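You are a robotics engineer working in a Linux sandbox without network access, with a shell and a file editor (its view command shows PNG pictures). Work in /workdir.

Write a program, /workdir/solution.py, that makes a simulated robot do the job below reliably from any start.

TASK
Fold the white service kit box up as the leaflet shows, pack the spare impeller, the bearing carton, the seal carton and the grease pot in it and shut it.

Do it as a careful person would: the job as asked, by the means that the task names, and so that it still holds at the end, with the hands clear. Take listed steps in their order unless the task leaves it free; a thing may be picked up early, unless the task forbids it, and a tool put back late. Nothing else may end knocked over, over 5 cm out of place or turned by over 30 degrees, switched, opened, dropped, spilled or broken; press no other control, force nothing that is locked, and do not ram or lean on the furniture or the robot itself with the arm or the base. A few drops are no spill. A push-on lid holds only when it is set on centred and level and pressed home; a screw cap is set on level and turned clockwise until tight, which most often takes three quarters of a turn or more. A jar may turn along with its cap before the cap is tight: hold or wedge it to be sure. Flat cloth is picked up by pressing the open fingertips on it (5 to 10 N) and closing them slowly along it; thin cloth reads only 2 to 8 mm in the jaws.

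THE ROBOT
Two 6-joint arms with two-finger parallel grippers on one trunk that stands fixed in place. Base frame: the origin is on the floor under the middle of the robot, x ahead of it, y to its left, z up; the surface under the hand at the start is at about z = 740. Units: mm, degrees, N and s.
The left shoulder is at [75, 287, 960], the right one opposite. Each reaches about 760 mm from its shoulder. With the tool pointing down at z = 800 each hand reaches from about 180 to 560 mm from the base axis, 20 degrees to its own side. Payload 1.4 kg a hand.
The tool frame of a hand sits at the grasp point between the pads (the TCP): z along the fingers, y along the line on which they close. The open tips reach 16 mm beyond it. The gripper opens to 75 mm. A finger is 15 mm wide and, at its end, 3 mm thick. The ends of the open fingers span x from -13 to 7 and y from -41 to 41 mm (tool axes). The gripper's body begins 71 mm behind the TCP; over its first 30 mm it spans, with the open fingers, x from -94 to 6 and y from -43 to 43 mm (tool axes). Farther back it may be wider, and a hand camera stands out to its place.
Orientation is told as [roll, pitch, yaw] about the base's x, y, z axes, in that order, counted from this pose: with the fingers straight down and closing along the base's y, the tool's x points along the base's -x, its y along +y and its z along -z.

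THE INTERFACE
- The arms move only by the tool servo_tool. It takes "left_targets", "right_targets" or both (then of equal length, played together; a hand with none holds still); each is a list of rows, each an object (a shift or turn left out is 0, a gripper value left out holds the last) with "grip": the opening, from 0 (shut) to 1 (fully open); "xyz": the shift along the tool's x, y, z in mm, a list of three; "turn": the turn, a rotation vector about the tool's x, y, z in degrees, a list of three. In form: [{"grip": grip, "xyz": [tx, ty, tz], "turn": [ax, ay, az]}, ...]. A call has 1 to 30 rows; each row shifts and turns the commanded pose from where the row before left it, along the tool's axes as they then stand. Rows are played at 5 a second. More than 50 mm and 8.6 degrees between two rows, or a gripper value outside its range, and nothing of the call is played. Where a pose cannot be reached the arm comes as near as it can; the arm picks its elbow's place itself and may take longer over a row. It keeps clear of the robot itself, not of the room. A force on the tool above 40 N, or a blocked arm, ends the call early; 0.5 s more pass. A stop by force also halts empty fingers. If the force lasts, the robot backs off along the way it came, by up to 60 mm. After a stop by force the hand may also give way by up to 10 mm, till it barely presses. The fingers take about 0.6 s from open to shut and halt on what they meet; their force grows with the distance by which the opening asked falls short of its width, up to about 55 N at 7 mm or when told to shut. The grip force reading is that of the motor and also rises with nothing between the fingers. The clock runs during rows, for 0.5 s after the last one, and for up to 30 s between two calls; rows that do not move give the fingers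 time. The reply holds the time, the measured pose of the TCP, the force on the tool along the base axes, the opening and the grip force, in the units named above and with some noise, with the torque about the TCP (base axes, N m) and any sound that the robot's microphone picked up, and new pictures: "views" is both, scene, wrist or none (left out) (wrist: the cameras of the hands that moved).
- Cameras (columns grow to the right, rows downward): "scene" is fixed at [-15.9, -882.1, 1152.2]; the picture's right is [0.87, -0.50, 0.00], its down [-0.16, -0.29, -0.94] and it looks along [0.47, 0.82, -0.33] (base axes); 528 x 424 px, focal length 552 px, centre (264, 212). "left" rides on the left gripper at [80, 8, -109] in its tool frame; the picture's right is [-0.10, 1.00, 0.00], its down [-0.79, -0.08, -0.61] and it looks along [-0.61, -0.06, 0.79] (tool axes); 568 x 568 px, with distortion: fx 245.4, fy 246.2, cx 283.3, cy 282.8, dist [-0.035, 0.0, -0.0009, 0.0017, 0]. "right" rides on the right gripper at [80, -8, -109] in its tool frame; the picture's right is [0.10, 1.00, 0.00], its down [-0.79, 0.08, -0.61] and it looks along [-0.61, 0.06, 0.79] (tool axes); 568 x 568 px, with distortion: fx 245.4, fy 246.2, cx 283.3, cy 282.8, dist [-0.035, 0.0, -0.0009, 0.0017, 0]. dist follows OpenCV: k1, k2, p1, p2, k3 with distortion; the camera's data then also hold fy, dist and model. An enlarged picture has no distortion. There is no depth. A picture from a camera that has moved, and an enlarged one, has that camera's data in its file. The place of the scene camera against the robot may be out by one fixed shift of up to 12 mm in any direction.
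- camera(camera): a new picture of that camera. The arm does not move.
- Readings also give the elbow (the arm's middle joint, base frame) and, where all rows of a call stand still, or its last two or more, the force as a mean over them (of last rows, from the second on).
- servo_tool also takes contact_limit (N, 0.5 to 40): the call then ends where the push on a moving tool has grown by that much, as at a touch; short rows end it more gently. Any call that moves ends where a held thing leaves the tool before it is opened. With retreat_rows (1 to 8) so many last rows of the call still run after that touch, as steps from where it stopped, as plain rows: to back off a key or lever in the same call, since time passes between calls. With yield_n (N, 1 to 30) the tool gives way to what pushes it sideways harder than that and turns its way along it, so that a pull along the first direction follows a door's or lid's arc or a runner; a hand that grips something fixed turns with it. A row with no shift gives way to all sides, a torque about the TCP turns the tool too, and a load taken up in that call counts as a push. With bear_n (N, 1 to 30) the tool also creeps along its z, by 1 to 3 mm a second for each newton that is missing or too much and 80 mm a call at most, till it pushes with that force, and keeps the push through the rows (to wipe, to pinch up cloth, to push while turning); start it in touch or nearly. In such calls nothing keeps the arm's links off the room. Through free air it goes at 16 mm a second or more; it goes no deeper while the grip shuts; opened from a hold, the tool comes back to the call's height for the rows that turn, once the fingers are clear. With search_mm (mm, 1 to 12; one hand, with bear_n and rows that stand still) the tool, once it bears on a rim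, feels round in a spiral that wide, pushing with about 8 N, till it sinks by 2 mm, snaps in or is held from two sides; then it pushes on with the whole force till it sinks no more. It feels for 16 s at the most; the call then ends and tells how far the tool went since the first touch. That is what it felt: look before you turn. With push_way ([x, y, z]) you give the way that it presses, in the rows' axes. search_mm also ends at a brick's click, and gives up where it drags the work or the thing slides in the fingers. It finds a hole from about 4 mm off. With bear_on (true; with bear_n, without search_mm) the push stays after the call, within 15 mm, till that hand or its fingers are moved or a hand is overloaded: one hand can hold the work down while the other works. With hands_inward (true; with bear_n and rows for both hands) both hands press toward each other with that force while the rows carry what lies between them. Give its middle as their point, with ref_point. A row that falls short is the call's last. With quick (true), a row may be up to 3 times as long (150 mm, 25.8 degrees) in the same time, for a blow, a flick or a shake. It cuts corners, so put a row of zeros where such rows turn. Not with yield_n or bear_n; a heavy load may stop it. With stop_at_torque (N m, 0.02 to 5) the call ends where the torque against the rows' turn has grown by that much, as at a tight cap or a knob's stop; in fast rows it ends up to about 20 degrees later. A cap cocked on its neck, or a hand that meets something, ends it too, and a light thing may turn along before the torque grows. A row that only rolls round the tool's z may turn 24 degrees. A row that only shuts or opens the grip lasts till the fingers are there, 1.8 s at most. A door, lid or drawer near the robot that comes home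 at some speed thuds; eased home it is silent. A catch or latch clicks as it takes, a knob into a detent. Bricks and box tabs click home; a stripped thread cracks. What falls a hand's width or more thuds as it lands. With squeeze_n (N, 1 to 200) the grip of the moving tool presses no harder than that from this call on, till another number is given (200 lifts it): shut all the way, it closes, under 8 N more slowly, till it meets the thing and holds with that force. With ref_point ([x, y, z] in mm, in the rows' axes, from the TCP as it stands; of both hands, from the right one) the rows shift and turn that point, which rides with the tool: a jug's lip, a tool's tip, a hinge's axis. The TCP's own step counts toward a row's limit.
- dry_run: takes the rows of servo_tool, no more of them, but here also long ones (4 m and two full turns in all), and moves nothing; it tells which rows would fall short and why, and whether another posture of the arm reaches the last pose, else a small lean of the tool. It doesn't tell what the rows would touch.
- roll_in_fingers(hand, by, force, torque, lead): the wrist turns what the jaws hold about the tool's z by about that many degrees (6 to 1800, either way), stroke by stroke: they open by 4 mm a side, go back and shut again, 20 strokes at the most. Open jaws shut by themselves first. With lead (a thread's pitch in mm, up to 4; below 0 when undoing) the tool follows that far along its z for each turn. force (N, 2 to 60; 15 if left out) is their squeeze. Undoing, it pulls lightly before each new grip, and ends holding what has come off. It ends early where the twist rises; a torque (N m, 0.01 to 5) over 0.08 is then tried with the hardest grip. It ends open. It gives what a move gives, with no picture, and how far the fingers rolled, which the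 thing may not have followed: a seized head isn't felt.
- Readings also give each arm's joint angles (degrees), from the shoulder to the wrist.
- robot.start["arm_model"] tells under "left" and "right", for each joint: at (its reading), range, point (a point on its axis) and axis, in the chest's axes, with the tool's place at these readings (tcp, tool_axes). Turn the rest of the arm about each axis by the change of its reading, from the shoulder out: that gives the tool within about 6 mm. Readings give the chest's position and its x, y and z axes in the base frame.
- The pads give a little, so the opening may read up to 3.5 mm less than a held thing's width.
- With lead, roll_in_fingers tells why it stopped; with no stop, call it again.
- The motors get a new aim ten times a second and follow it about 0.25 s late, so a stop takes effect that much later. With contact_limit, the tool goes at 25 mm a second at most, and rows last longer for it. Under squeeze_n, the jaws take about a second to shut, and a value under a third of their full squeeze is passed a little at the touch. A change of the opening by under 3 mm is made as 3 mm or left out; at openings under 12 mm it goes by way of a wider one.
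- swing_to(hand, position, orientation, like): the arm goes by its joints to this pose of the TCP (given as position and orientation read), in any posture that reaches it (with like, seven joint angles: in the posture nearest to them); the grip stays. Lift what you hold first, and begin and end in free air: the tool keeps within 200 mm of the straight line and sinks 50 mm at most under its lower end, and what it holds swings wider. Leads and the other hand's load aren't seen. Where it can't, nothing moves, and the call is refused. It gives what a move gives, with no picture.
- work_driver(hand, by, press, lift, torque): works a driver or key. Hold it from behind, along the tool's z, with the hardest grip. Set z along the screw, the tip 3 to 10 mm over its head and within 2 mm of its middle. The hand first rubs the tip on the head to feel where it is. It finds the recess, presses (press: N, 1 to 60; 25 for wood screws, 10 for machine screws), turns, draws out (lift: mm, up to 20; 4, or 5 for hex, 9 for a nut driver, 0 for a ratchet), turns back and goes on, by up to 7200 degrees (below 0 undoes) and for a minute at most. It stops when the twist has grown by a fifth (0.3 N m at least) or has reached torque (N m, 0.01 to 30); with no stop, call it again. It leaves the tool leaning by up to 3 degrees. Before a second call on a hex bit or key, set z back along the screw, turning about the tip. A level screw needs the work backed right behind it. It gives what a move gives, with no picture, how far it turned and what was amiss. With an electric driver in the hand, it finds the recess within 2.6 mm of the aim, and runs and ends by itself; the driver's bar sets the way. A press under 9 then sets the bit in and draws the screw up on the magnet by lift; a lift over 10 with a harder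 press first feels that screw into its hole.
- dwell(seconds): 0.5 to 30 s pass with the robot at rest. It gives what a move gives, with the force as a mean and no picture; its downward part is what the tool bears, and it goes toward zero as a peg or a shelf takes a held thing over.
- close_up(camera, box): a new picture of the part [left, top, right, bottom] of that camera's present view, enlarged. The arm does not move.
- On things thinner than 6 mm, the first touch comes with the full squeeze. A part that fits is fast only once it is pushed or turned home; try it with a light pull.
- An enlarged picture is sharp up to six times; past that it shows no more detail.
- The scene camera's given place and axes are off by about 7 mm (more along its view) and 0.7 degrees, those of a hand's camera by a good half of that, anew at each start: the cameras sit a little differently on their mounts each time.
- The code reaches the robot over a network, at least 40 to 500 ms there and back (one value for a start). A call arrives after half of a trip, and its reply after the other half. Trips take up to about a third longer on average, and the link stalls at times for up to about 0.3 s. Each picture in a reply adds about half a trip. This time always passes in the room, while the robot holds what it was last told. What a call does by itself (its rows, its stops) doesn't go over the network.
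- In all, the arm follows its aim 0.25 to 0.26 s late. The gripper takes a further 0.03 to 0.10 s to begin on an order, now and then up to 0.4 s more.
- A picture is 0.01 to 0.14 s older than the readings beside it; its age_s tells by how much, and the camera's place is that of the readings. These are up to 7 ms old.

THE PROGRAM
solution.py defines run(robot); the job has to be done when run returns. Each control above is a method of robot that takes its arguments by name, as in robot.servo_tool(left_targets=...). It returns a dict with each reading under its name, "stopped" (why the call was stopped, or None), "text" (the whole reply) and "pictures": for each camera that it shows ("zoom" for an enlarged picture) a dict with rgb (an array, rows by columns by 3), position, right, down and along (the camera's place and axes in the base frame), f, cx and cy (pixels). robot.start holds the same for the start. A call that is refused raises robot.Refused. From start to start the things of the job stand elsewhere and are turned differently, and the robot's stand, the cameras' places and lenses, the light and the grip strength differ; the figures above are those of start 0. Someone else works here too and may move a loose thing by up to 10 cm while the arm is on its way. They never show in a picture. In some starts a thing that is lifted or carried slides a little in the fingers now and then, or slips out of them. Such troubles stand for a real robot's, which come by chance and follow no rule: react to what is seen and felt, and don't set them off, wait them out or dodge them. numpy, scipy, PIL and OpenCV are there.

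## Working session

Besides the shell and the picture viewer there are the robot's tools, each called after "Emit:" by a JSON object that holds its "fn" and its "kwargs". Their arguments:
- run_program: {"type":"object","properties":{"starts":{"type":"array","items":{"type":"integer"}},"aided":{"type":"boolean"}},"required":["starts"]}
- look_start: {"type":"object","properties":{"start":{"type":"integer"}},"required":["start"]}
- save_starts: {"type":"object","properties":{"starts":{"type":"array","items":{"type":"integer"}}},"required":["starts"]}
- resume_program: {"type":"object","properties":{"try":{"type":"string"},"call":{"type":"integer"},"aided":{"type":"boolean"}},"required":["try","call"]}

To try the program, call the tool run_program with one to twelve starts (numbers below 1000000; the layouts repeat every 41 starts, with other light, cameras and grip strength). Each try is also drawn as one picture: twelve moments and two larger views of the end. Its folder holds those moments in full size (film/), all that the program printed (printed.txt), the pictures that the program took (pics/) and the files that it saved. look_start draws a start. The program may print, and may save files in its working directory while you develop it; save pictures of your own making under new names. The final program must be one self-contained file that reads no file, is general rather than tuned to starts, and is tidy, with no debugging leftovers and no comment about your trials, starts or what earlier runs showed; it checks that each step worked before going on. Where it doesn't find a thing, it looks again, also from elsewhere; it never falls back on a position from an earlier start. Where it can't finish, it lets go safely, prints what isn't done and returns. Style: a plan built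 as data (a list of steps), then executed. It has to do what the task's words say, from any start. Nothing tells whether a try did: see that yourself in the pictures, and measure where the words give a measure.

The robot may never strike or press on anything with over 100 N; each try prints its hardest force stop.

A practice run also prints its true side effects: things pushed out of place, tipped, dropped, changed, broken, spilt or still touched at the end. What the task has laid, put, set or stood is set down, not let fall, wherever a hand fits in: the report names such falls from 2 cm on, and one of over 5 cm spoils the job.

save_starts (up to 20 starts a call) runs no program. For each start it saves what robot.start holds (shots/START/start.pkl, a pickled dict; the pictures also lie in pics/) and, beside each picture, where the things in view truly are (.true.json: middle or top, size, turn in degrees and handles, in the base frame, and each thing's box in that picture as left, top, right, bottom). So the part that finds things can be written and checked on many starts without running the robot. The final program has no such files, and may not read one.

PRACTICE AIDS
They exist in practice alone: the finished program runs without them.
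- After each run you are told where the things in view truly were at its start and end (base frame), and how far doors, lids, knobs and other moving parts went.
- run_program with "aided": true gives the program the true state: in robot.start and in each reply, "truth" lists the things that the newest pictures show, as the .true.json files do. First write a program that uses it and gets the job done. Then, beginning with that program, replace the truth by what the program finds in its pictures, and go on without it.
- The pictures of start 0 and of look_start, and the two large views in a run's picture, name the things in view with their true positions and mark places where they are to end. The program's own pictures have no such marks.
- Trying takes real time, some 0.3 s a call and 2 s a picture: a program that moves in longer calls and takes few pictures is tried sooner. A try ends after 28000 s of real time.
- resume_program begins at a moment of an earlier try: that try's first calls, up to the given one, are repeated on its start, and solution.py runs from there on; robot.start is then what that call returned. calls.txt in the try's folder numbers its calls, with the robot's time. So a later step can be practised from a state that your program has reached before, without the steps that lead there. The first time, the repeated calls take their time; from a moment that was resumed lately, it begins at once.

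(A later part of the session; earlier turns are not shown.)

```bash
cd /workdir; cat src/p2_sight.py
```

```text
# --------------------------------------------------------------------------- seeing

def rim_samples():
    """Points along the panels' rims: place, outward normal, panel and whether the rim is cut."""
    rims = []
    for i, panel in enumerate(PANELS):
        for k, (a, b) in enumerate(zip(panel.corners, np.roll(panel.corners, -1, 0))):
            rims.append((a, b, panel.normals[k], i, k not in panel.creases))
    for s in (-1, 1):
        rims.append(([36 * s, -77.1, CARD / 2], [70 * s, -77.1, CARD / 2], -Y, 0, True))
    samples = []
    for a, b, normal, i, cut in rims:
        a, b = np.array(a, float), np.array(b, float)
        count = int((norm(b - a) - 3) / 5)
        for t in (np.arange(count) + 0.8) / (count + 0.6):
            p = a + (b - a) * t
            on_tab = PANELS[i].name == "inner wall" and p[1] < -192 and 33 < abs(p[0]) < 73
            if not on_tab:
                samples.append((p, normal, i, cut))
    return [np.array(column) for column in zip(*samples)]


def lineage():
    """For each panel, the creases that move it."""
    table = np.zeros((len(PANELS), len(PANELS)), bool)
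    for i, panel in enumerate(PANELS[1:], 1):
        table[i] = table[INDEX[panel.parent]]
        table[i, i] = True
    return table


RIM, RIM_NORMAL, RIM_PANEL, RIM_CUT = rim_samples()
MOVED_BY = lineage()


def tints(rgb):
    """Colours as red against green, blue against green and brightness, in logarithms."""
    red, green, blue = parts(np.log(rgb + 6))
    return np.stack([red - green, blue - green, (red + green + blue) / 3], -1)


COLOURS = {     # tests on a pixel's tints, counted from those of the table
    "table": lambda red, blue, light: (abs(red) < 0.08) & (abs(blue) < 0.08) & (abs(light + 0.12) < 0.58),
    "card": lambda red, blue, light: (abs(red - 0.17) < 0.15) & (abs(blue + 0.19) < 0.17) & (red - blue > 0.15) & (light > -0.2),
    "black": lambda red, blue, light: (light + blue - red < -0.75) & (abs(red - 0.1) < 0.25) & (blue > -0.4),
    "green": lambda red, blue, light: (red < -0.2) & (blue < -0.25),
    "orange": lambda red, blue, light: (red > 0.4) & (blue < -0.5),
    "red": lambda red, blue, light: (red > 0.5) & (blue > -0.4)}


class View:
    """A picture with its camera's place."""

    def __init__(self, picture):
        self.rgb = np.asarray(picture["rgb"], np.float32)
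        self.eye = np.array(picture["position"], float)
        self.axes = np.c_[picture["right"], picture["down"], picture["along"]]
        self.focal = np.array([picture["f"], picture.get("fy", picture["f"])])
        self.centre = np.array([picture["cx"], picture["cy"]])
        self.dist = picture.get("dist", [0] * 5)
        self.size = np.array(self.rgb.shape[1::-1])
        self.arms = None        # the pixels that the arms may cover
        self.source = None      # the camera's name, the link angles and the camera's stated mount
        self.table = None       # the table's tints in this camera
        self.masks = {}

    @cached_property
    def red(self):
        return gaussian_filter(self.rgb[..., 0], 0.6)

    @cached_property
    def bright(self):
        return max(np.percentile(self.red, 97), 120)

    def mask(self, colour):
        if colour not in self.masks:
            shades = tints(cv2.GaussianBlur(self.rgb, (0, 0), 0.8)) - self.table
            self.masks.update({name: test(*parts(shades)) for name, test in COLOURS.items()})
        return self.masks[colour]

    def at(self, image, points):
        """An image's values where these points show, and 0 where they don't."""
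        pixels = np.clip(self.project(points) + 0.5, 0, self.size - 1).astype(int)
        return image[pixels[..., 1], pixels[..., 0]] * self.shows(points)

    def table_tints(self):
        """The table is the bluest large thing ahead of the robot."""
        points = grid(range(340, 700, 10), range(-500, 500, 10), TABLE)
        rgb = np.stack([self.at(self.rgb[..., k], points).ravel() for k in range(3)], 1)
        shades = tints(rgb[rgb.max(1) > 80])
        blue = shades[:, 1] - shades[:, 0]
        return np.median(shades[(blue >= np.percentile(blue, 70)) & (blue <= np.percentile(blue, 95))], 0)

    def project(self, points):
        d = (points - self.eye) @ self.axes
        x, y = parts(d[..., :2] / np.maximum(d[..., 2:], 1))
        k1, k2, p1, p2, _ = self.dist
        rr = np.minimum(x * x + y * y, 4)
        gain = 1 + k1 * rr + k2 * rr * rr
        bent = [x * gain + 2 * p1 * x * y + p2 * (rr + 2 * x * x), y * gain + p1 * (rr + 2 * y * y) + 2 * p2 * x * y]
        return np.stack(bent, -1) * self.focal + self.centre

    def rays(self, pixels):
        matrix = np.array([[self.focal[0], 0, self.centre[0]], [0, self.focal[1], self.centre[1]], [0, 0, 1]])
        xy = cv2.undistortPoints(np.array(pixels, float).reshape(-1, 1, 2), matrix, np.array(self.dist, float))[:, 0]
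        return np.c_[xy, np.ones(len(xy))] @ self.axes.T

    def on_level(self, pixels, z):
        rays = self.rays(pixels)
        return self.eye + rays * ((z - self.eye[2]) / rays[:, 2:])

    def shows(self, points, border=0):
        d, pixels = points - self.eye, self.project(points)
        ahead = d @ self.axes[:, 2] > np.maximum(20, 0.5 * norm(d))
        return ahead & (pixels > border).all(-1) & (pixels < self.size - 1 - border).all(-1)

    def mark_arms(self, segments, cell=8):
        pixels = grid(*(np.arange(cell / 2, size + cell / 2, cell) for size in self.size[::-1]), 0)[..., 1::-1]
        rays = unit(self.rays(pixels))
        lengths = (self.eye[2] - TABLE) / np.maximum(-rays[:, 2:], 0.25)
        ends = self.eye + np.stack([35 * rays, lengths * rays], 1)
        covered = (segment_gaps(ends[:, None, None], segments) < RADII + 4).any((1, 2)).reshape(pixels.shape[:2])
        self.arms = covered.repeat(cell, 0).repeat(cell, 1)[:self.size[1], :self.size[0]]

    def window(self, points, spare):
        """The square part of the picture that shows these points with some mm to spare."""
        pixels = np.clip(self.project(points[:, None] + spare * np.r_[np.eye(3), -np.eye(3)]).reshape(-1, 2), 0, self.size)
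        width = np.clip(np.ptp(pixels, axis=0).max(), 95, self.size.min())
        corner = np.clip((pixels.min(0) + pixels.max(0) - width) / 2, 0, self.size - width)
        return [*corner, *corner + width]


def search_box(views, box, xs, ys, yaws):
    """The place, among these, at which the box's shape covers the most card and the least table."""
    flat = grid(range(-168, 169, 24), range(-216, 370, 24), CARD / 2).reshape(-1, 3)
    gaps = Box((0, 0, 0), 0 * box.angles).distances(flat + TABLE * Z)
    inside = np.array([box.point(p, PANELS[i].name) for p, i in zip(flat, gaps.argmin(0))])[gaps.min(0) < 0]
    around = box.point(grid(range(-180, 181, 20), range(-230, 380, 20), 0).reshape(-1, 3))
    around = around[abs(box.distances(around).min(0) - 20) < 12]
    places = grid(xs, ys, yaws).reshape(-1, 3)
    scores = np.zeros(len(places))
    for view in views:
        evidence = cv2.GaussianBlur(view.mask("card") - view.mask("table").astype(np.float32), (0, 0), 2)
        bare = around[np.isinf(box.hits(view.eye, around)).all(0)]
        local, signs = box.local(np.r_[inside, bare]), np.r_[np.ones(len(inside)), -2 * np.ones(len(bare))]
        for yaw in yaws:
            chosen = places[:, 2] == yaw
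            points = local @ turn(Z, yaw).T + (places[chosen] * [1, 1, 0] + TABLE * Z)[:, None]
            scores[chosen] += view.at(evidence, points) @ signs
    return places[scores.argmax()]


def find_box(views, box, yaws, reach=220):
    """The box's rough place, from a coarse search and a finer one."""
    steps = np.arange(-reach, reach + 1, 20)
    x, y, yaw = search_box(views, box, box.place[0] + steps, box.place[1] + steps, yaws)
    steps = np.arange(-4, 5)
    return search_box(views, box, x + 5 * steps, y + 5 * steps, yaw + 1.5 * steps)


def bare_table(views, points):
    """Whether any of the views shows the table at these points."""
    return np.any([view.at(view.mask("table"), points) for view in views], 0)


def find_bench(views, box):
    """Find the table's near edge and the leaflet's foot where the bare table ends."""
    cell = 4
    points = grid(np.arange(100, 1000, cell), np.arange(-640, 641, cell), TABLE)
    blank = box.distances(points.reshape(-1, 3)).min(0).reshape(points.shape[:2]) < 8
    bare = bare_table(views, points)
    share = bare[:, abs(points[0, :, 1]) < 480].mean(1)
    edge = max(range(6, 80), key=lambda i: share[i:i + 3].sum() - share[i - 6:i].sum())
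    half = LEAFLET_WIDTH / 2
    outside = np.r_[grid((-18, -6), np.linspace(-half, half, 20), 0).reshape(-1, 3),
                    grid((10, 30, 50), (-half - 10, half + 10), 0).reshape(-1, 3)]
    inside = grid((6, 20, 50), np.linspace(8 - half, half - 8, 20), 0).reshape(-1, 3)
    places, best = grid(np.arange(480, 860, cell), np.arange(-300, 301, 10), TABLE).reshape(-1, 3), (-np.inf,)
    for yaw in range(-30, 31, 2):
        cells = ((places[:, None] + np.r_[outside, inside] @ turn(Z, yaw).T - points[0, 0]) / cell + 0.5).astype(int)
        free = (bare | blank)[np.minimum(cells[..., 0], len(bare) - 1), cells[..., 1]]
        scores = free[:, :len(outside)].sum(1) - free[:, len(outside):].sum(1)
        best = max(best, (scores.max(), *places[scores.argmax(), :2], yaw))
    roomy = cv2.erode(bare.astype(np.uint8), np.ones((21, 21)), borderValue=0)[::6, ::6] > 0
    return Bench(points[edge, 0, 0], np.array(best[1:], float), points[::6, ::6][roomy])


def find_item(views, item, bench, box):
    """Where the views agree on a patch of the item's colour and size on table or card, or None."""
    cell = 4
    points = grid(np.arange(bench.edge - 60, 900, cell), np.arange(-700, 701, cell), TABLE + (item.foot + item.height) / 2)
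    distance = norm(grid(range(-14, 15), range(-14, 15), 0)) * cell
    disc, ring = (part / part.sum() for part in (distance < 0.45 * item.width, abs(distance - item.width / 2 - 22) < 6))
    scores = 0
    for view in views:
        own, table, card = (view.at(view.mask(colour) & ~view.arms, points).astype(np.float32) for colour in (item.colour, "table", "card"))
        patch = np.maximum(cv2.filter2D(own, -1, disc - 1.5 * ring), 0)
        scores += patch * cv2.filter2D(table + card, -1, ring) - 0.5 * cv2.filter2D(table, -1, disc)
    borne = (points[..., 0] > bench.edge) | (abs(box.local(points)[..., :2]) < PANEL["base"].outline.max(0)).all(-1)
    hopeful = (scores > 0.15) & borne & (bench.leaflet_room(points) > 0)
    points, scores = points[hopeful], scores[hopeful]
    standing = [box.corners([name])[:, 2].max() > TABLE + 12 for name in INDEX]
    scores[(box.distances(points)[standing] < 0.4 * item.width).any(0)] *= 0.1      # shadows lie there
    for place in item.missed:
        scores[norm(points - place) < 30] *= 0.3
    return points[scores.argmax()] * [1, 1, 0] + TABLE * Z if len(points) else None


def fit_item(view, item):
    """Fit an item's outline to a patch of its colour near where it should be; None if that fails."""
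    view, scale = copy(view), view.focal[0] / norm(item.place - view.eye)
    ring = item.place + np.array([(45 * cosd(a), 45 * sind(a), 0) for a in range(0, 360, 5)])
    shade = (tints(view.rgb) - view.table * [1, 1, 0]) @ [-1, 1, 1]
    around = np.percentile(view.at(shade, ring), 60)
    for lighter in (0.2, -0.05, 0.45, 0.7) if item.colour == "black" else (0.2,):       # black is told from what lies round it
        view.table, view.masks = np.r_[view.table[:2], around + lighter], {}
        patch = (view.mask(item.colour) & ~view.arms).astype(np.uint8)
        patch = cv2.morphologyEx(patch, cv2.MORPH_OPEN, np.ones((int(scale) + 1,) * 2))
        for gap in (10, 2):
            count, labels, stats, middles = cv2.connectedComponentsWithStats(cv2.dilate(patch, np.ones((int(gap * scale),) * 2)))
            off = norm(middles - view.project(item.place + Z * item.height / 2)) / scale
            near = [k for k in range(1, count) if off[k] < 45 and stats[k, cv2.CC_STAT_AREA] > ((10 + gap) * scale) ** 2]
            for group in [near] * (len(near) > 1) + near:
                seen = fit_outline(view, item, np.argwhere(np.isin(labels, group) & (patch > 0))[:, ::-1])
                if seen is not None:
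                    return seen
    return None


def fit_outline(view, item, pixels):
    """The item as it has to lie for its outline to wrap these pixels, or None if it can't."""
    scale, ways = view.focal[0] / norm(item.place - view.eye), np.array([(cosd(a), sind(a)) for a in range(0, 360, 10)])
    extents = (pixels @ ways.T).max(0)

    def placed(x):
        return replace(item, place=np.array([x[0], x[1], item.place[2]]), yaw=x[2])

    def misses(x):
        return ((view.project(placed(x).corners()) @ ways.T).max(0) - extents) / scale - x[3]

    middle = view.on_level(pixels.mean(0), item.place[2] + item.height / 2)[0]
    fit = min((least_squares(misses, [*middle[:2], yaw, 0], loss="soft_l1") for yaw in (1, 31, 61)), key=lambda fit: fit.cost)
    return placed(fit.x) if abs(fit.x[3]) < 3.5 and np.std(fit.fun) < 2.5 else None


@dataclass
class Rims:
    """Points of the panels' rims that a picture should show."""
    index: np.ndarray
    points: np.ndarray
    out: np.ndarray         # the way off the panel
    along: np.ndarray
    thickness: np.ndarray   # of the cut face as seen, mm
    lit: np.ndarray         # whether the panel's face looks up, and so is brighter than all beside it


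def visible_rims(view, box, chosen):
    """Those of the chosen rim points at which the shade should change."""
    index = np.flatnonzero(chosen)
    panels, cut = RIM_PANEL[index], RIM_CUT[index]
    turns = box.turns[panels]
    points, out = apply(turns, RIM[index]) + box.shifts[panels], apply(turns, RIM_NORMAL[index])
    inner = np.sign(((view.eye - box.shifts) * box.turns[:, :, 2]).sum(1))[:, None]
    faces = box.turns[:, :, 2] * inner
    points = points + (faces[panels] - out * inner[panels] * ~cut[:, None]) * CARD / 2
    sight, distance = unit(view.eye - points), norm(view.eye - points)
    facing, thickness = (sight * faces[panels]).sum(1), np.maximum((sight * out).sum(1), 0) * CARD * cut
    seen = view.shows(points, 8) & (facing > 0.17) & ~view.at(view.arms, points)
    seen &= box.hits(view.eye, points - 2 * out).min(0) > 1 - 2 / distance
    behind = box.hits(view.eye, points + 3.5 * unit(out - sight * (sight * out).sum(1)[:, None]))
    unlike = np.isinf(behind.min(0)) | (abs(faces[behind.argmin(0), 2] - faces[panels, 2]) > 0.5)
    seen &= unlike | (thickness * view.focal[0] / distance > 0.9) | (cut & (panels == 0))
    return Rims(*(a[seen] for a in (index, points, out, cross(turns[:, :, 2], out), thickness, faces[panels, 2] > 0.8)))


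def rim_steps(view, rims, reach):
    """Look across each rim for the change of shade: pixel normal, offset of the change and whether there is one.

    The picture gets darker where a cut face begins, or brighter where it ends."""
    pixels = view.project(rims.points)
    tangent = unit(view.project(rims.points + rims.along) - pixels)
    normal = tangent[:, ::-1] * [1, -1]
    normal *= np.sign(((view.project(rims.points + rims.out) - pixels) * normal).sum(1))[:, None]
    span = int(np.ceil(reach.max())) + 2
    offsets = np.arange(-2 * span, 2 * span + 1) / 2

    def drops(skip):
        spots = pixels[:, None] + normal[:, None] * (offsets + skip[:, None])[..., None]
        red = np.mean([map_coordinates(view.red, parts(spots + way * tangent[:, None])[::-1], order=1, mode="nearest") for way in (-1.5, 0, 1.5)], 0)
        return (red[:, :-4] - red[:, 4:]) / (np.maximum(red[:, :-4], red[:, 4:]) + 20), red[:, :-4]

    (darker, inner), (beyond, _) = drops(0 * rims.thickness), drops(rims.thickness * view.focal[0] / norm(rims.points - view.eye))
    step = np.where(rims.lit[:, None], darker * (inner > 0.55 * view.bright), np.maximum(darker, 0) - np.minimum(beyond, 0))
    offsets = offsets[2:-2]
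    best = (np.minimum(step, 0.3 + 0.1 * step) * np.exp(-(offsets / reach[:, None]) ** 2)
            * (abs(offsets) <= reach[:, None])).argmax(1)
    rows = np.arange(len(best))
    for _ in range(2):
        best = np.clip(best, 1, len(offsets) - 2)
        best = best - 1 + np.stack([step[rows, best + k] for k in (-1, 0, 1)]).argmax(0)
    best = np.clip(best, 1, len(offsets) - 2)
    a, b, c = (step[rows, best + k] for k in (-1, 0, 1))
    return normal, offsets[best] + np.clip(0.25 * (a - c) / (a - 2 * b + c - 1e-6), -0.5, 0.5), b > np.where(rims.lit, 0.1, 0.07)


def moved_rims(creases):
    return MOVED_BY[:, [INDEX[name] for name in creases]].any(1)[RIM_PANEL]


def rim_score(views, box, creases):
    """How well the rims that these creases move match the pictures."""
    score = 0.0
    for view in views:
        rims = visible_rims(view, box, moved_rims(creases))
        if len(rims.index):
            reach = np.maximum(2, 2.2 * view.focal[0] / norm(rims.points - view.eye))
            _, offset, found = rim_steps(view, rims, reach)
            score += (found * np.clip(1.1 - 0.5 * (offset / reach) ** 2, 0, 1) - 0.45).sum()
            score -= (view.at(view.mask("table"), rims.points - 6 * rims.out) * np.where(rims.lit, 1, 0.3)).sum()
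    return score


def find_shape(views, boxes, creases):
    """Starting from each of these shapes, turn crease after crease to where the most rim shows.

    A crease is also turned against its parent's, which shifts the panels beyond it without turning them."""
    moves = []
    for turns in (np.arange(-120, 121, 3), np.arange(-6, 6.1, 1.5)):
        for name in sorted(creases, key=INDEX.get):
            parent = PANEL[name].parent
            moves.append(({name: 1}, turns))
            if parent in creases and PANEL[name].axis @ PANEL[parent].axis > 0.9 and min(PANEL[name].width, PANEL[parent].width) > 20:
                moves.append(({parent: -1, name: 1}, np.arange(-12, 12.1, 1.5)))
    found = []
    for start in boxes:
        def score(bent, names):
            return rim_score(views, bent, names) - np.minimum(((bent.angles - start.angles) / 10) ** 2, 7).sum()
        box = start
        for senses, turns in moves:
            shapes = ({name: box.angle(name) + sense * by for name, sense in senses.items()} for by in turns)
            box = max([box] + [box.folded(shape) for shape in shapes if all(-22 < angle < 122 for angle in shape.values())],
                      key=lambda bent: score(bent, senses))
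        found.append((score(box, creases), box))
    return max(found, key=lambda entry: entry[0])[1]


ARM_SPREAD = [0.6, 0.7, 0.8, 1.8, 1.5, 2.8,     # joint offsets, degrees
              2, 2, 2, 0.4, 0.6,                # shift and tilt of the shoulder
              3, 3, 3.5, 0.3, 0.3, 0.3]         # shift and turn of the camera on its mount
SLOT = {"left": slice(0, 17), "right": slice(17, 34), "scene": slice(34, 40)}
PLACE, ANGLES = slice(40, 43), slice(43, 43 + len(PANELS))
SHOULDER_TILT = -0.9                            # degrees about y
FINGER_WINDOW = (170, 130, 400, 360)            # where a hand's camera shows its fingertips
SILHOUETTE_TIP = np.array([3.7, FULL_OPENING / 2 + 2.5, TIP])


class Belief:
    """A Kalman filter over the errors of the arms and cameras and the state of the box."""

    def __init__(self):
        self.x = np.zeros(ANGLES.stop)
        self.x[[SLOT[hand].start + 10 for hand in HANDS]] = SHOULDER_TILT
        self.cov = np.diag(np.r_[ARM_SPREAD * 2, [9] * 3, [0.7] * 3, [8, 8, 3], [0.03] * len(PANELS)] ** 2)

    @property
    def box(self):
        return Box(self.x[PLACE], self.x[ANGLES])

    def loosen(self, index, value, spread):
        if value is not None:
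            self.x[index] = value
        self.cov[index, :] = self.cov[:, index] = 0
        self.cov[index, index] = spread ** 2

    def expect(self, name, angle, spread):
        self.loosen(ANGLES.start + INDEX[name], angle, spread)

    def nudged(self, shift, yaw):
        """The box may have slid by about this much."""
        self.cov[PLACE, PLACE] += np.diag([shift, shift, yaw]) ** 2

    def true_capsules(self, hand, q, opening):
        """The room that an arm fills when its links stand at the angles q, offsets aside."""
        errors = self.x[SLOT[hand]]
        segments = arm_capsules(hand, q + errors[:6], opening) - shoulder(hand)
        return shoulder(hand) + errors[6:9] + segments @ spin([*errors[9:11], 0]).T

    def true_pose(self, hand, q, x=None):
        """Where the tool is when the links stand at the angles q, offsets aside."""
        errors = (self.x if x is None else x)[SLOT[hand]]
        p, axes = chain(hand, q + errors[:6])[:2]
        tilt = spin([*errors[9:11], 0])
        return shoulder(hand) + errors[6:9] + tilt @ (p - shoulder(hand)), tilt @ axes

    def link_angles(self, hand, p, axes):
        """The inverse of true_pose."""
        errors = self.x[SLOT[hand]]
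        tilt = spin([*errors[9:11], 0])
        return joints_for(hand, shoulder(hand) + (p - shoulder(hand) - errors[6:9]) @ tilt, tilt.T @ axes) - errors[:6]

    def camera(self, name, q, mount, x):
        """A camera's true place and axes; mount is its stated pose on the tool or in the room."""
        errors = x[SLOT[name]][-6:]
        p, axes = (np.zeros(3), np.eye(3)) if name == "scene" else self.true_pose(name, q, x)
        return p + axes @ (mount[0] + errors[:3]), axes @ spin(errors[3:]) @ mount[1]

    def absorb(self, jacobian, prior, change, information):
        """Take in a fit whose parameters had this prior covariance and moved by `change`."""
        gain = self.cov @ jacobian.T
        self.x += gain @ np.linalg.solve(prior, change)
        self.cov -= gain @ np.linalg.solve(np.eye(len(prior)) + information @ prior, information) @ gain.T
        self.cov = (self.cov + self.cov.T) / 2

    def see_fingers(self, views):
        """The two open fingertips, which stay dark in a hand's own pictures whatever lies behind, tell how its camera sits."""
        local = copy(views[0])
        hand, _, mount = local.source
        dark = np.mean([view.rgb.max(2) < 100 for view in views], 0) > 0.7
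        labels = cv2.connectedComponents(cv2.morphologyEx(dark.astype(np.uint8), cv2.MORPH_OPEN, np.ones((5, 5))))[1]

        def pixels(x):
            errors = x[SLOT[hand]][-6:]
            local.eye, local.axes = mount[0] + errors[:3], spin(errors[3:]) @ mount[1]
            return local.project(SILHOUETTE_TIP * [[1, -1, 1], [1, 1, 1]]).ravel()

        found, middle = [], local.size[0] // 2
        for half, left in ((labels[:, :middle], 0), (labels[:, middle:], middle)):
            root = half[-5][half[-5] > 0]
            if not len(root):
                return False
            rows, columns = np.nonzero(half == np.bincount(root).argmax())
            found += [columns[rows <= rows.min() + 4].mean() + left, rows.min() - 0.5]
        miss = found - pixels(self.x)
        jacobian = np.array([pixels(self.x + 0.01 * e) - pixels(self.x) for e in np.eye(len(self.x))]).T * 100
        total = jacobian @ self.cov @ jacobian.T + np.eye(4) * 1.5 ** 2
        if miss @ np.linalg.solve(total, miss) > 25:
            return False
        gain = self.cov @ jacobian.T @ np.linalg.inv(total)
        self.x += gain @ miss
        self.cov -= gain @ jacobian @ self.cov
        return True

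    def see_box(self, view, unsure=()):
        """Fit the box's rims to a picture, but for those that unsure creases move.

        Returns the share of them that was found, or None if hardly any is in view."""
        name, q, mount = view.source
        eye, axes = self.camera(name, q, mount, self.x)
        jacobian = np.zeros((9 + len(PANELS), len(self.x)))
        jacobian[6:, PLACE.start:] = np.eye(3 + len(PANELS))
        for i in range(SLOT[name].start, SLOT[name].stop):
            moved = self.camera(name, q, mount, self.x + 0.01 * np.eye(len(self.x))[i])
            jacobian[:6, i] = np.r_[moved[0] - eye, rotvec(moved[1] @ axes.T)] * 100
        noise = np.r_[[0.5] * 3, [0.12] * 3, [0.02] * 3, [0.02] * len(PANELS)] ** 2
        prior = jacobian @ self.cov @ jacobian.T + np.diag(noise)
        start = np.r_[np.zeros(6), self.x[PLACE.start:]]
        y, spread, inverse = start.copy(), prior, np.linalg.inv(prior)
        for share in (0.3, 0.4, 0.5, 0.6, 1, 1, 1):
            view.eye, view.axes = eye + y[:3], spin(y[3:6]) @ axes
            box = Box(y[6:9], y[9:])
            rims = visible_rims(view, box, ~moved_rims(unsure))
            index, points = rims.index, rims.points
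            if len(index) < 12:
                return None
            pixels = view.project(points)
            gradient = np.stack([view.project(points + 0.1 * e) - pixels for e in np.eye(3)], -1) * 10
            motion = np.einsum("nij,nkj->nki", gradient, self.rim_motion(view, box, index, points))
            tangent = unit(view.project(points + rims.along) - pixels)
            across = np.einsum("nki,ni->nk", motion, tangent[:, ::-1] * [1, -1])
            doubt = np.sqrt(np.einsum("nk,kl,nl->n", across, spread, across))
            scale = np.maximum(norm(gradient[:, 0]), 1)
            normal, offset, found = rim_steps(view, rims, np.clip(2.5 * doubt + 1.5 * scale, 3, 45))
            across = np.einsum("nki,ni->nk", motion, normal)
            sigma = scale * np.where(RIM_CUT[index], np.where(rims.lit, 0.9, 1.4), 2.5)
            move = np.zeros(len(y))
            for width in (3, 1.5, 0.8, 0.5, 0.4):
                miss = (offset - across @ move) / (0.5 * sigma + 0.5 * doubt * max(width - 0.5, 0))
                weight = found / sigma ** 2 / (1 + miss ** 2) ** 2
                information = across.T @ (across * weight[:, None])
                move = np.linalg.solve(information + inverse, across.T @ (weight * offset) + inverse @ (start - y))
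            y += move
            spread = (1 - share) ** 2 * spread + np.linalg.inv(information + inverse)
        good = found & (abs(offset - across @ move) < 0.9 * sigma)
        worth = np.where(RIM_CUT[index], 1, 0.25)       # a crease shows only where the light falls well
        if worth @ good >= max(10, 0.45 * worth.sum()):
            self.absorb(jacobian, prior, y - start, information)
        return worth @ good / worth.sum() if worth.sum() > 15 else None

    @staticmethod
    def rim_motion(view, box, index, points):
        """How rim points move against the camera with each parameter of the fit."""
        count, degree = len(points), np.pi / 180
        hinges = np.array([box.point(panel.hinge, panel.name) for panel in PANELS])
        axes = np.array([box.way(panel.axis, panel.name) for panel in PANELS])
        return np.concatenate([
            np.broadcast_to(-np.eye(3), (count, 3, 3)),
            -cross(np.eye(3)[None], (points - view.eye)[:, None]) * degree,
            np.broadcast_to(np.eye(3)[:2], (count, 2, 3)),
            cross(Z, points - box.origin)[:, None] * degree,
            cross(axes[None], points[:, None] - hinges) * degree * MOVED_BY[RIM_PANEL[index]][..., None]], 1)
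```

```bash
cd /workdir; cat src/p3_motion.py
```

```text
# --------------------------------------------------------------------------- moving

LEAST_GAP = 9.0     # mm between the two arms


@dataclass
class Aim:
    """A wish for one hand: its point `at` (tool frame) is at p and exerts this force and torque."""
    p: np.ndarray
    axes: np.ndarray
    opening: float
    at: np.ndarray = field(default_factory=lambda: TIP * Z)
    force: np.ndarray = field(default_factory=lambda: np.zeros(3))
    torque: np.ndarray = field(default_factory=lambda: np.zeros(3))
    bite: float = 0.0       # the fingers are told to close this much farther than `opening`
    shape: dict = field(default_factory=dict)       # the creases' angles expected by then
    touching: tuple = ()    # the panels that the fingers may touch
    item: Item = None       # the thing that the fingers are after
    alone: bool = False     # whether the other hand has left by then

    @property
    def tcp(self):
        return self.p - apply(self.axes, self.at)

    def shifted(self, by):
        return replace(self, p=self.p + by)

    def eased(self):
        return replace(self, force=np.zeros(3), torque=np.zeros(3))

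    def backed(self, by):
        """The same pose drawn back along the fingers, without force."""
        return self.eased().shifted(-by * self.axes[:, 2])

    def toward(self, other, share):
        def mix(name):
            return getattr(self, name) + (getattr(other, name) - getattr(self, name)) * share
        axes = self.axes @ spin(rotvec(self.axes.T @ other.axes) * share)
        return Aim(mix("p"), axes, mix("opening"), mix("at"), mix("force"), mix("torque"), mix("bite"))


def other(hand):
    return HANDS[1 - HANDS.index(hand)]


def watch_post(hand):
    """Where a hand is clear of the work and has the whole box in view."""
    s = side_of(hand)
    return Aim(np.array([280, -320.0 * s, 1000]), turn(Z, 15 * s) @ turn(X, 32 * s) @ DOWN @ turn(Y, -25), FULL_OPENING, 0 * Z)


def stacked(aims):
    """Many aims as one, with arrays for its numbers."""
    return Aim(*(np.array([getattr(aim, name) for aim in aims], float) for name in ("p", "axes", "opening", "at", "force", "torque")))


def soft_min(margins):
    return -6 * np.log(sum(np.exp(-np.maximum(margin, -600) / 6) for margin in margins))


@dataclass
class Option:
    """One way to make a move, with a score that grows with its margins."""
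    score: float
    margin: float
    hand: str
    way: tuple
    aims: list


class Rig:
    """The robot with what is believed about it: moves are wished in true coordinates."""

    def __init__(self, robot):
        self.robot, self.reply, self.belief = robot, robot.start, Belief()
        self.command, self.wished, self.heading, self.aim, self.grip = {}, {}, {}, {}, {}
        self.bench, self.items = None, deepcopy(KIT)
        self.held = {}          # by hand, the aim at which it took the thing that it holds
        self.rehearsing = False
        self.attempt = 0        # how often the present step has been tried before
        self.heard = ""
        self.caution = {"other arm": 0, "body": 0}      # mm kept in addition from what the robot has refused to come near
        self.adrift = set()     # hands whose commanded pose is known only roughly
        for hand in HANDS:
            self.forget_command(hand)
            self.grip[hand] = FULL_OPENING
        self.first = {}         # the cameras' first views, which tell how each sits and tints
        for camera, picture in robot.start["pictures"].items():
            self.first[camera] = self.view(camera, picture=picture)

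    @property
    def box(self):
        return self.belief.box

    @property
    def spare(self):
        """The least margin with which a way of doing a thing is taken."""
        return -2 - 0.5 * min(self.attempt, 4)

    # readings

    def read_pose(self, hand):
        angles = Rotation.from_euler("xyz", self.reply[hand + "_orientation"], degrees=True)
        return np.array(self.reply[hand + "_position"], float), angles.as_matrix() @ DOWN

    def opening(self, hand):
        return self.reply[hand + "_gripper_width"]

    def felt(self, hand):
        """The force with which the tool pushes on its surroundings."""
        return -np.array(self.reply[hand + "_wrist_force"], float)

    def link_angles(self, hand):
        """The joint readings corrected for flex and backlash."""
        q = joints_for(hand, *self.read_pose(hand))
        links, lead = chain(hand, q), joints_for(hand, *self.command[hand]) - q
        band = friction(links)
        load = weight_torque(links) - (lead - np.clip(lead, -band, band)) * STIFFNESS
        return q + FLEX * load - BACKLASH * np.clip(lead / 0.3, -1, 1)

    def pose(self, hand):
        return self.belief.true_pose(hand, self.link_angles(hand))

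    def where(self, hand, at=None):
        p, axes = self.pose(hand)
        return p + axes @ (self.aim[hand].at if at is None else at)

    def here(self, hand):
        """An aim for the pose that the hand has now, without any force."""
        return Aim(self.where(hand), self.pose(hand)[1], self.opening(hand), self.aim[hand].at, bite=self.aim[hand].bite)

    def capsules(self, hand):
        return self.belief.true_capsules(hand, self.link_angles(hand), self.opening(hand))

    # pictures

    def view(self, camera, window=None, picture=None):
        """A picture, or an enlarged part of one, with its camera's true pose."""
        if picture is None and window is None:
            picture = self.robot.camera(camera=camera)["pictures"][camera]
        elif picture is None:
            picture = self.robot.close_up(camera=camera, box=[int(c) for c in window])["pictures"]["zoom"]
        view = View(picture)
        p, axes = (np.zeros(3), np.eye(3)) if camera == "scene" else self.read_pose(camera)
        q = None if camera == "scene" else self.link_angles(camera)
        view.source = camera, q, (axes.T @ (view.eye - p), axes.T @ view.axes)
        view.eye, view.axes = self.belief.camera(*view.source, self.belief.x)
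        view.table = self.first[camera].table if camera in self.first else view.table_tints()
        view.mark_arms(np.array([self.capsules(hand) for hand in HANDS]))
        return view

    def close_view(self, camera, points, spare):
        """An enlarged picture of these points."""
        lens = copy(self.first[camera])
        lens.eye, lens.axes = self.belief.camera(camera, self.link_angles(camera) if camera in HANDS else None, lens.source[2], self.belief.x)
        return self.view(camera, lens.window(points, spare))

    def look(self, hand):
        """Refine the box's place against a hand; if it isn't made out from there, another camera has to show it in its place."""
        share = self.belief.see_box(self.view(hand))
        if share is not None and share < 0.4:
            views = (self.close_view(camera, self.box.corners(), 20) for camera in (other(hand), "scene"))
            if not any((self.belief.see_box(view) or 0) > 0.45 for view in views):
                raise Trouble("the box is not where it was")

    # commands

    def forget_command(self, hand, command=None):
        """Start afresh from where the hand is; the robot now commands this pose, or else the measured one."""
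        self.command[hand] = command or self.read_pose(hand)
        self.wished[hand], self.heading[hand] = joints_for(hand, *self.command[hand]), np.zeros(6)
        bite = self.aim[hand].bite if hand in self.aim else 0
        p, axes = self.pose(hand)
        self.aim[hand] = Aim(p + axes[:, 2] * TIP, axes, self.opening(hand), bite=bite)

    def posture(self, hand, aim):
        """The link angles for an aim, their chain, and the joint torques that its push takes."""
        q = self.belief.link_angles(hand, aim.tcp, aim.axes)
        links = chain(hand, q)
        return q, links, apply(cross(links[2], aim.p[..., None, :] - links[3]), aim.force) / 1000 + apply(links[2], aim.torque)

    def command_for(self, hand, aim):
        """The pose to command so that the soft, sticky joints bring the tool to the aim."""
        q, links, push = self.posture(hand, aim)
        self.heading[hand] = np.clip(self.heading[hand] + (q - self.wished[hand]) / 0.15, -1, 1)
        self.wished[hand] = q
        lead = friction(links) * self.heading[hand] - RESTING_BIAS + push / STIFFNESS
        q = q - FLEX * (weight_torque(links) - push) + BACKLASH * np.clip(lead / 0.3, -1, 1) + lead
        if joint_room(q) < -6:
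            raise Trouble(f"the {hand} arm can't reach {aim.p.round()}")
        return chain(hand, np.clip(q, LIMITS[:, 0] + 0.3, LIMITS[:, 1] - 0.3))[:2]

    def move(self, paths, step=10.0, swing=4.0, rest=0, rows_per_call=30, **options):
        """Lead hands through lists of aims, with at most `step` mm and `swing` degrees to a row."""
        saved = dict(self.wished), dict(self.heading)
        poses = {hand: [] for hand in paths}
        last = dict(self.aim)
        try:
            for stage in zip(*paths.values()):
                count = 1
                for hand, aim in zip(paths, stage):
                    before = last[hand]
                    count = max(count, norm(aim.tcp - before.tcp) / step, norm(aim.force - before.force) / 4,
                                norm(rotvec(before.axes.T @ aim.axes)) / swing, abs(aim.opening - before.opening) / 25)
                count = int(np.ceil(count - 1e-3))
                for hand, aim in zip(paths, stage):
                    between = [last[hand].toward(aim, k / count) for k in range(1, count + 1)]
                    poses[hand] += [(*self.command_for(hand, a), max(a.opening - a.bite, 0)) for a in between]
                    last[hand] = aim
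        except Trouble:
            self.wished, self.heading = saved
            raise
        self.aim = last
        self.play({hand: path + path[-1:] * rest for hand, path in poses.items()}, rows_per_call, **options)

    def play(self, poses, rows_per_call, persist=False, **options):
        """Send commanded poses as rows; with persist, go on when the card slips from the fingers."""
        rows, stages = {hand: [] for hand in poses}, []
        before = dict(self.command)
        for k, stage in enumerate(zip(*poses.values())):
            steps = {hand: (p - self.command[hand][0], rotvec(self.command[hand][1].T @ axes))
                     for hand, (p, axes, _) in zip(poses, stage)}
            count = int(max(max(norm(shift) / 49, norm(angle) / 8.5) for shift, angle in steps.values())) + 1
            stages += [k] * count
            for hand, (p, axes, grip) in zip(poses, stage):
                (shift, angle), now = steps[hand], self.command[hand][1]
                for _ in range(count):
                    row = {"xyz": (now.T @ shift / count).tolist(), "turn": (angle / count).tolist()}
                    if abs(grip - self.grip[hand]) > 0.05:
                        row["grip"], self.grip[hand] = float(np.clip(grip / FULL_OPENING, 0, 1)), grip
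                    rows[hand].append(row)
                    now = now @ spin(angle / count)
                self.command[hand] = p, axes
        for first in range(0, len(stages), rows_per_call):
            targets = {hand + "_targets": part[first:first + rows_per_call] for hand, part in rows.items()}
            self.reply = self.robot.servo_tool(**targets, **options)
            stop, short = self.reply["stopped"], "short" in self.reply["text"]
            self.heard += " ".join(re.findall(r"heard:.*", self.reply["text"]))
            if not stop and not short:
                continue
            self.adrift.update(HANDS if stop else poses)
            self.caution = {name: room + 8 * (name in self.reply["text"]) for name, room in self.caution.items()}
            row = re.search(r"row (\d+)", stop or self.reply["text"])
            k = stages[first + int(row.group(1)) - 1] if row else stages[first]
            if persist and "left the tool" in (stop or ""):
                count = len(poses[hand]) - k
                left = {h: poses[h][k:] if h in poses else [(*before[h], self.grip[h])] * count for h in HANDS}
                self.command = {h: self.read_pose(h) for h in HANDS}
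                self.grip.update(dict.fromkeys(poses, -1))
                return self.play(left, rows_per_call, persist - 1, **options)
            for hand in HANDS if stop else poses:
                self.forget_command(hand, None if stop else poses[hand][k - 1][:2] if k else before[hand])
                self.grip[hand] = -1
            raise Trouble(stop or "a move fell short")

    def wait(self, seconds):
        self.reply = self.robot.dwell(seconds=seconds)

    def go(self, hand, *aims, **options):
        self.move({hand: list(aims)}, **options)

    def pinch(self, hand, aim, squeeze):
        """Shut the fingers on card, wait until they are there, and feel that it is between them."""
        for rest in (3, 2, 2):
            self.go(hand, aim, rest=rest, squeeze_n=squeeze)
            if self.opening(hand) < aim.opening + 1:
                break
        if not 0.3 * aim.opening < self.opening(hand) < aim.opening + 5:
            raise Trouble("the card is not flat in the fingers")

    def track(self, hand, aims, most=30, free=np.zeros(3), **options):
        """Go from aim to aim against a load that is only roughly known, making up for what the hand was off, except along `free`."""
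        trim = np.zeros(3)
        for aim in aims:
            self.go(hand, aim.shifted(trim), **options)
            off = aim.p - self.where(hand)
            trim = trim + 0.7 * (off - free * (off @ free))
            trim *= most / max(norm(trim), most)

    def land(self, aims):
        """Set fingertips down lightly at their aims, then press where they have come to rest."""
        self.move({hand: [aim.eased().shifted(10 * Z)] for hand, aim in aims.items()}, step=15)
        self.move({hand: [replace(aim.eased(), force=-2 * Z)] for hand, aim in aims.items()}, step=4, rest=1)
        off = {hand: self.where(hand) - aim.p for hand, aim in aims.items()}
        self.move({hand: [aim.shifted(off[hand])] for hand, aim in aims.items()})
        return off

    # travel through free air

    def room(self, hand, q, opening, others, box):
        """How far the arm at these sets of angles keeps from the robot, the table, the box and the leaflet."""
        segments = arm_capsules(hand, q, opening)
        points = beads(segments)
        balls = np.min([points[..., 2] - BEAD_RADII - TABLE - 10, self.bench.leaflet_room(points) - BEAD_RADII + 20,
                        box.clearances(points, BEAD_RADII, False)], 0)
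        return np.min([body_room(segments) - self.caution["body"], arm_gaps(segments, others) - 10 - self.caution["other arm"],
                       balls.min(-1), 4 * joint_room(q) + 10], 0)

    def route(self, hand, start, goal, opening):
        """Joint angles that lead from start to goal clear of everything."""
        others, box = self.capsules(other(hand)), self.box
        ends = np.array([start, goal])
        at_ends = np.maximum(self.room(hand, ends, opening, others, box) - 2, [-np.inf, -15])

        def clear(a, b):
            q = np.linspace(a, b, int(abs(b - a).max() / 2.5) + 2)
            need = (at_ends + abs(q[:, None] - ends).max(2) * 0.6).min(1)
            return (self.room(hand, q, opening, others, box) >= np.minimum(need, 22)).all()

        def raised(q, by):
            p, axes = chain(hand, q)[:2]
            return np.clip(joints_for(hand, p + by * Z, axes), LIMITS[:, 0] + 5, LIMITS[:, 1] - 5)

        if clear(start, goal):
            return [start, goal]
        random = np.random.default_rng(0)
        for attempt in range(150):
            lift, scatter = (30, 70, 120, 180)[attempt % 4], min(attempt // 4, 6) * np.array([4, 2, 2, 4, 4, 6])
            path = [start] + [raised(q + random.normal(size=6) * scatter, lift) for q in (start, goal)] + [goal]
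            if all(clear(a, b) for a, b in zip(path, path[1:])):
                return path
        raise Trouble(f"no free way for the {hand} arm")

    def travel(self, hand, aim):
        """Go to an aim through free air."""
        offsets = self.belief.x[SLOT[hand]][:6]
        if hand in self.adrift:
            self.forget_command(hand)
            with suppress(self.robot.Refused):
                self.reply = self.robot.swing_to(hand=hand, position=self.reply[hand + "_position"],
                                                 orientation=self.reply[hand + "_orientation"])
            self.adrift.discard(hand)
        start, goal = (np.clip(self.belief.link_angles(hand, a.tcp, a.axes), *LIMITS.T) for a in (self.aim[hand], aim))
        path = self.route(hand, start + offsets, goal + offsets, aim.opening)
        aims = []
        for a, b in zip(path, path[1:]):
            count = int(abs(b - a).max() / 5) + 1
            for k in range(1, count + 1):
                p, axes = self.belief.true_pose(hand, a + (b - a) * k / count - offsets)
                aims.append(replace(aim, p=p + axes @ aim.at, axes=axes))
        self.go(hand, *aims[:-1], aims[-1].toward(aim, 1), step=45, swing=8, rest=1)

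    def park(self, hand):
        if norm(self.aim[hand].tcp - watch_post(hand).tcp) > 1:
            self.travel(hand, watch_post(hand))

    def approach(self, hand, aim, sweep=None):
        """Travel to an aim; the other arm first makes way if it stands in the room needed."""
        sweep = self.sweep(hand, [aim]) if sweep is None else sweep
        if arm_room(sweep, self.capsules(other(hand))) < 35:
            self.park(other(hand))
        try:
            self.travel(hand, aim)
        except Trouble:
            self.park(other(hand))
            self.travel(hand, aim)

    # choosing among the ways to do a thing

    def filled(self, hand, aim):
        """The capsules that an arm fills at these aims, both truly and as commanded."""
        q, links, push = self.posture(hand, aim)
        commanded = q + push * (FLEX + 1 / STIFFNESS) + friction(links) * np.tanh(2 * push)
        return np.array([self.belief.true_capsules(hand, q, aim.opening), arm_capsules(hand, commanded, aim.opening)]), commanded

    def sweep(self, hand, aims):
        """The capsules that an arm fills on its way through these aims."""
        steps = aims[:1]
        for a, b in zip(aims, aims[1:]):
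            count = int(max(norm(b.tcp - a.tcp) / 30, norm(rotvec(a.axes.T @ b.axes)) / 13)) + 1
            steps += [a.toward(b, k / count) for k in range(1, count + 1)]
        return self.filled(hand, stacked(steps))[0]

    def margins(self, hand, aims, box):
        """By how much each aim keeps from each limit, in about comparable units."""
        aim = stacked(aims)
        q, links, push = self.posture(hand, aim)
        segments, commanded = self.filled(hand, aim)
        points = beads(segments[0])
        shaft = apply(points - aim.tcp[:, None], aim.axes[..., 2]) < -12
        card, things, groups = np.zeros(len(aims)), np.full(len(aims), np.inf), {}
        for k, one in enumerate(aims):
            groups.setdefault((tuple(one.shape.items()), one.touching, one.item), []).append(k)
        for (shape, touching, item), group in groups.items():
            bent, ignored = box.folded(dict(shape)), ON_FINGER[:, None] & np.isin(list(INDEX), touching)
            card[group] = np.where(shaft[group], bent.clearances(points[group], BEAD_RADII, ignored), np.inf).min(1)
            if item:
                rest = [thing.distances(points[group]) - BEAD_RADII for thing in self.items if thing.name != item.name and thing.place is not None]
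                things[group] = np.min([bent.clearances(points[group], BEAD_RADII, np.arange(len(PANELS)) == 0) + 6, *rest], (0, 2))
        return {
            "joints": np.minimum(joint_room(q), joint_room(commanded)),
            "load": 40 * (1 - abs(push) / MOST_TORQUE).min(1),
            "lag": (MOST_LAG - norm(chain(hand, commanded)[0] - links[0])) / 2,
            "body": (body_room(segments).min(0) - 6 - self.caution["body"]) / 1.5,
            "leaflet": (self.bench.leaflet_room(points) - BEAD_RADII).min(1) / 1.5,
            "table": 2 * (np.where(shaft, points[..., 2] - BEAD_RADII, np.inf).min(1) - TABLE),
            "edge": np.where(aim.force[:, 2] < -9, (aim.p[:, 0] - self.bench.edge - 15) / 1.5, np.inf),
            "card": 6 + 2 * card,
            "things": 3 + things}

    def rank(self, path, ways, hands=HANDS):
        """The feasible ways to call path(box, *way), as options with the best first."""
        box, options = self.box, []
        paths = [(way, path(box, *way)) for way in ways]
        if not paths:
            return []
        whole = stacked([aim for _, aims in paths for aim in aims])
        for hand in hands:
            reach = joint_room(self.belief.link_angles(hand, whole.tcp, whole.axes)).reshape(len(paths), -1).min(1)
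            chosen = [entry for entry, room in zip(paths, reach) if room > self.spare]
            for first in range(0, len(chosen), 100):
                batch = chosen[first:first + 100]
                margins = self.margins(hand, [aim for _, aims in batch for aim in aims], box)
                least = np.reshape(list(margins.values()), (len(margins), len(batch), -1)).min(2)
                options += [Option(score, worst, hand, *entry) for score, worst, entry in zip(soft_min(least), least.min(0), batch)
                            if worst > self.spare]
        return sorted(options, key=lambda option: -option.score)

    def choose(self, path, ways):
        """The hand and the way that suit a one-handed move best."""
        options = self.rank(path, ways)
        if not options:
            raise OutOfReach("neither arm can do that where things lie")
        if self.rehearsing:
            raise Rehearsed(options[0].margin)
        return options[0].hand, options[0].way

    def choose_pair(self, path, ways, helping, helps, margin):
        """The best hand and way for a move, and the best way for the other hand to help."""
        options, helps, best = self.rank(path, ways), list(helps), (-np.inf,)
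        least = LEAST_GAP + self.caution["other arm"]
        for hand in HANDS:
            workers = [option for option in options if option.hand == hand][:24]
            helpers = self.rank(helping, helps, [other(hand)]) if workers else []
            if not helpers:
                continue
            holds, scores = stacked([helper.aims[0] for helper in helpers]), np.array([helper.score for helper in helpers])
            posts, sweeps = self.filled(other(hand), holds)[0][1], {}
            for worker in workers:
                helped = [aim for aim in worker.aims if not aim.alone]
                sweep, joint = self.sweep(hand, helped), margin(stacked(helped), holds)
                hopeful = np.flatnonzero((joint > self.spare) & (soft_min([worker.score, scores, joint]) > best[0] + 0.3))
                nearest = sweep[1, np.argsort(norm(sweep[1, :, 0, 0] - holds.p.mean(0)))[[0, sweep.shape[1] // 3]]]
                gaps = arm_gaps(posts[hopeful, None], nearest, 2 * len(FINGER)).min(1) - least
                bounds = soft_min([worker.score, scores[hopeful], joint[hopeful], gaps / 2])
                for bound, k in sorted(zip(bounds[gaps > self.spare], hopeful[gaps > self.spare]), reverse=True)[:40]:
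                    if bound < best[0] + 0.3:
                        break
                    if k not in sweeps:
                        sweeps[k] = self.sweep(other(hand), helpers[k].aims)
                    gap = arm_room(sweep, sweeps[k]) - least
                    if gap > self.spare:
                        best = max(best, (soft_min([worker.score, scores[k], joint[k], gap / 2]),
                                          min(worker.margin, helpers[k].margin, joint[k], gap / 2), hand, worker.way, helpers[k].way))
        if len(best) == 1:
            raise OutOfReach("the arms can't do that together where the box lies")
        if self.rehearsing:
            raise Rehearsed(best[1])
        return best[2:]
```

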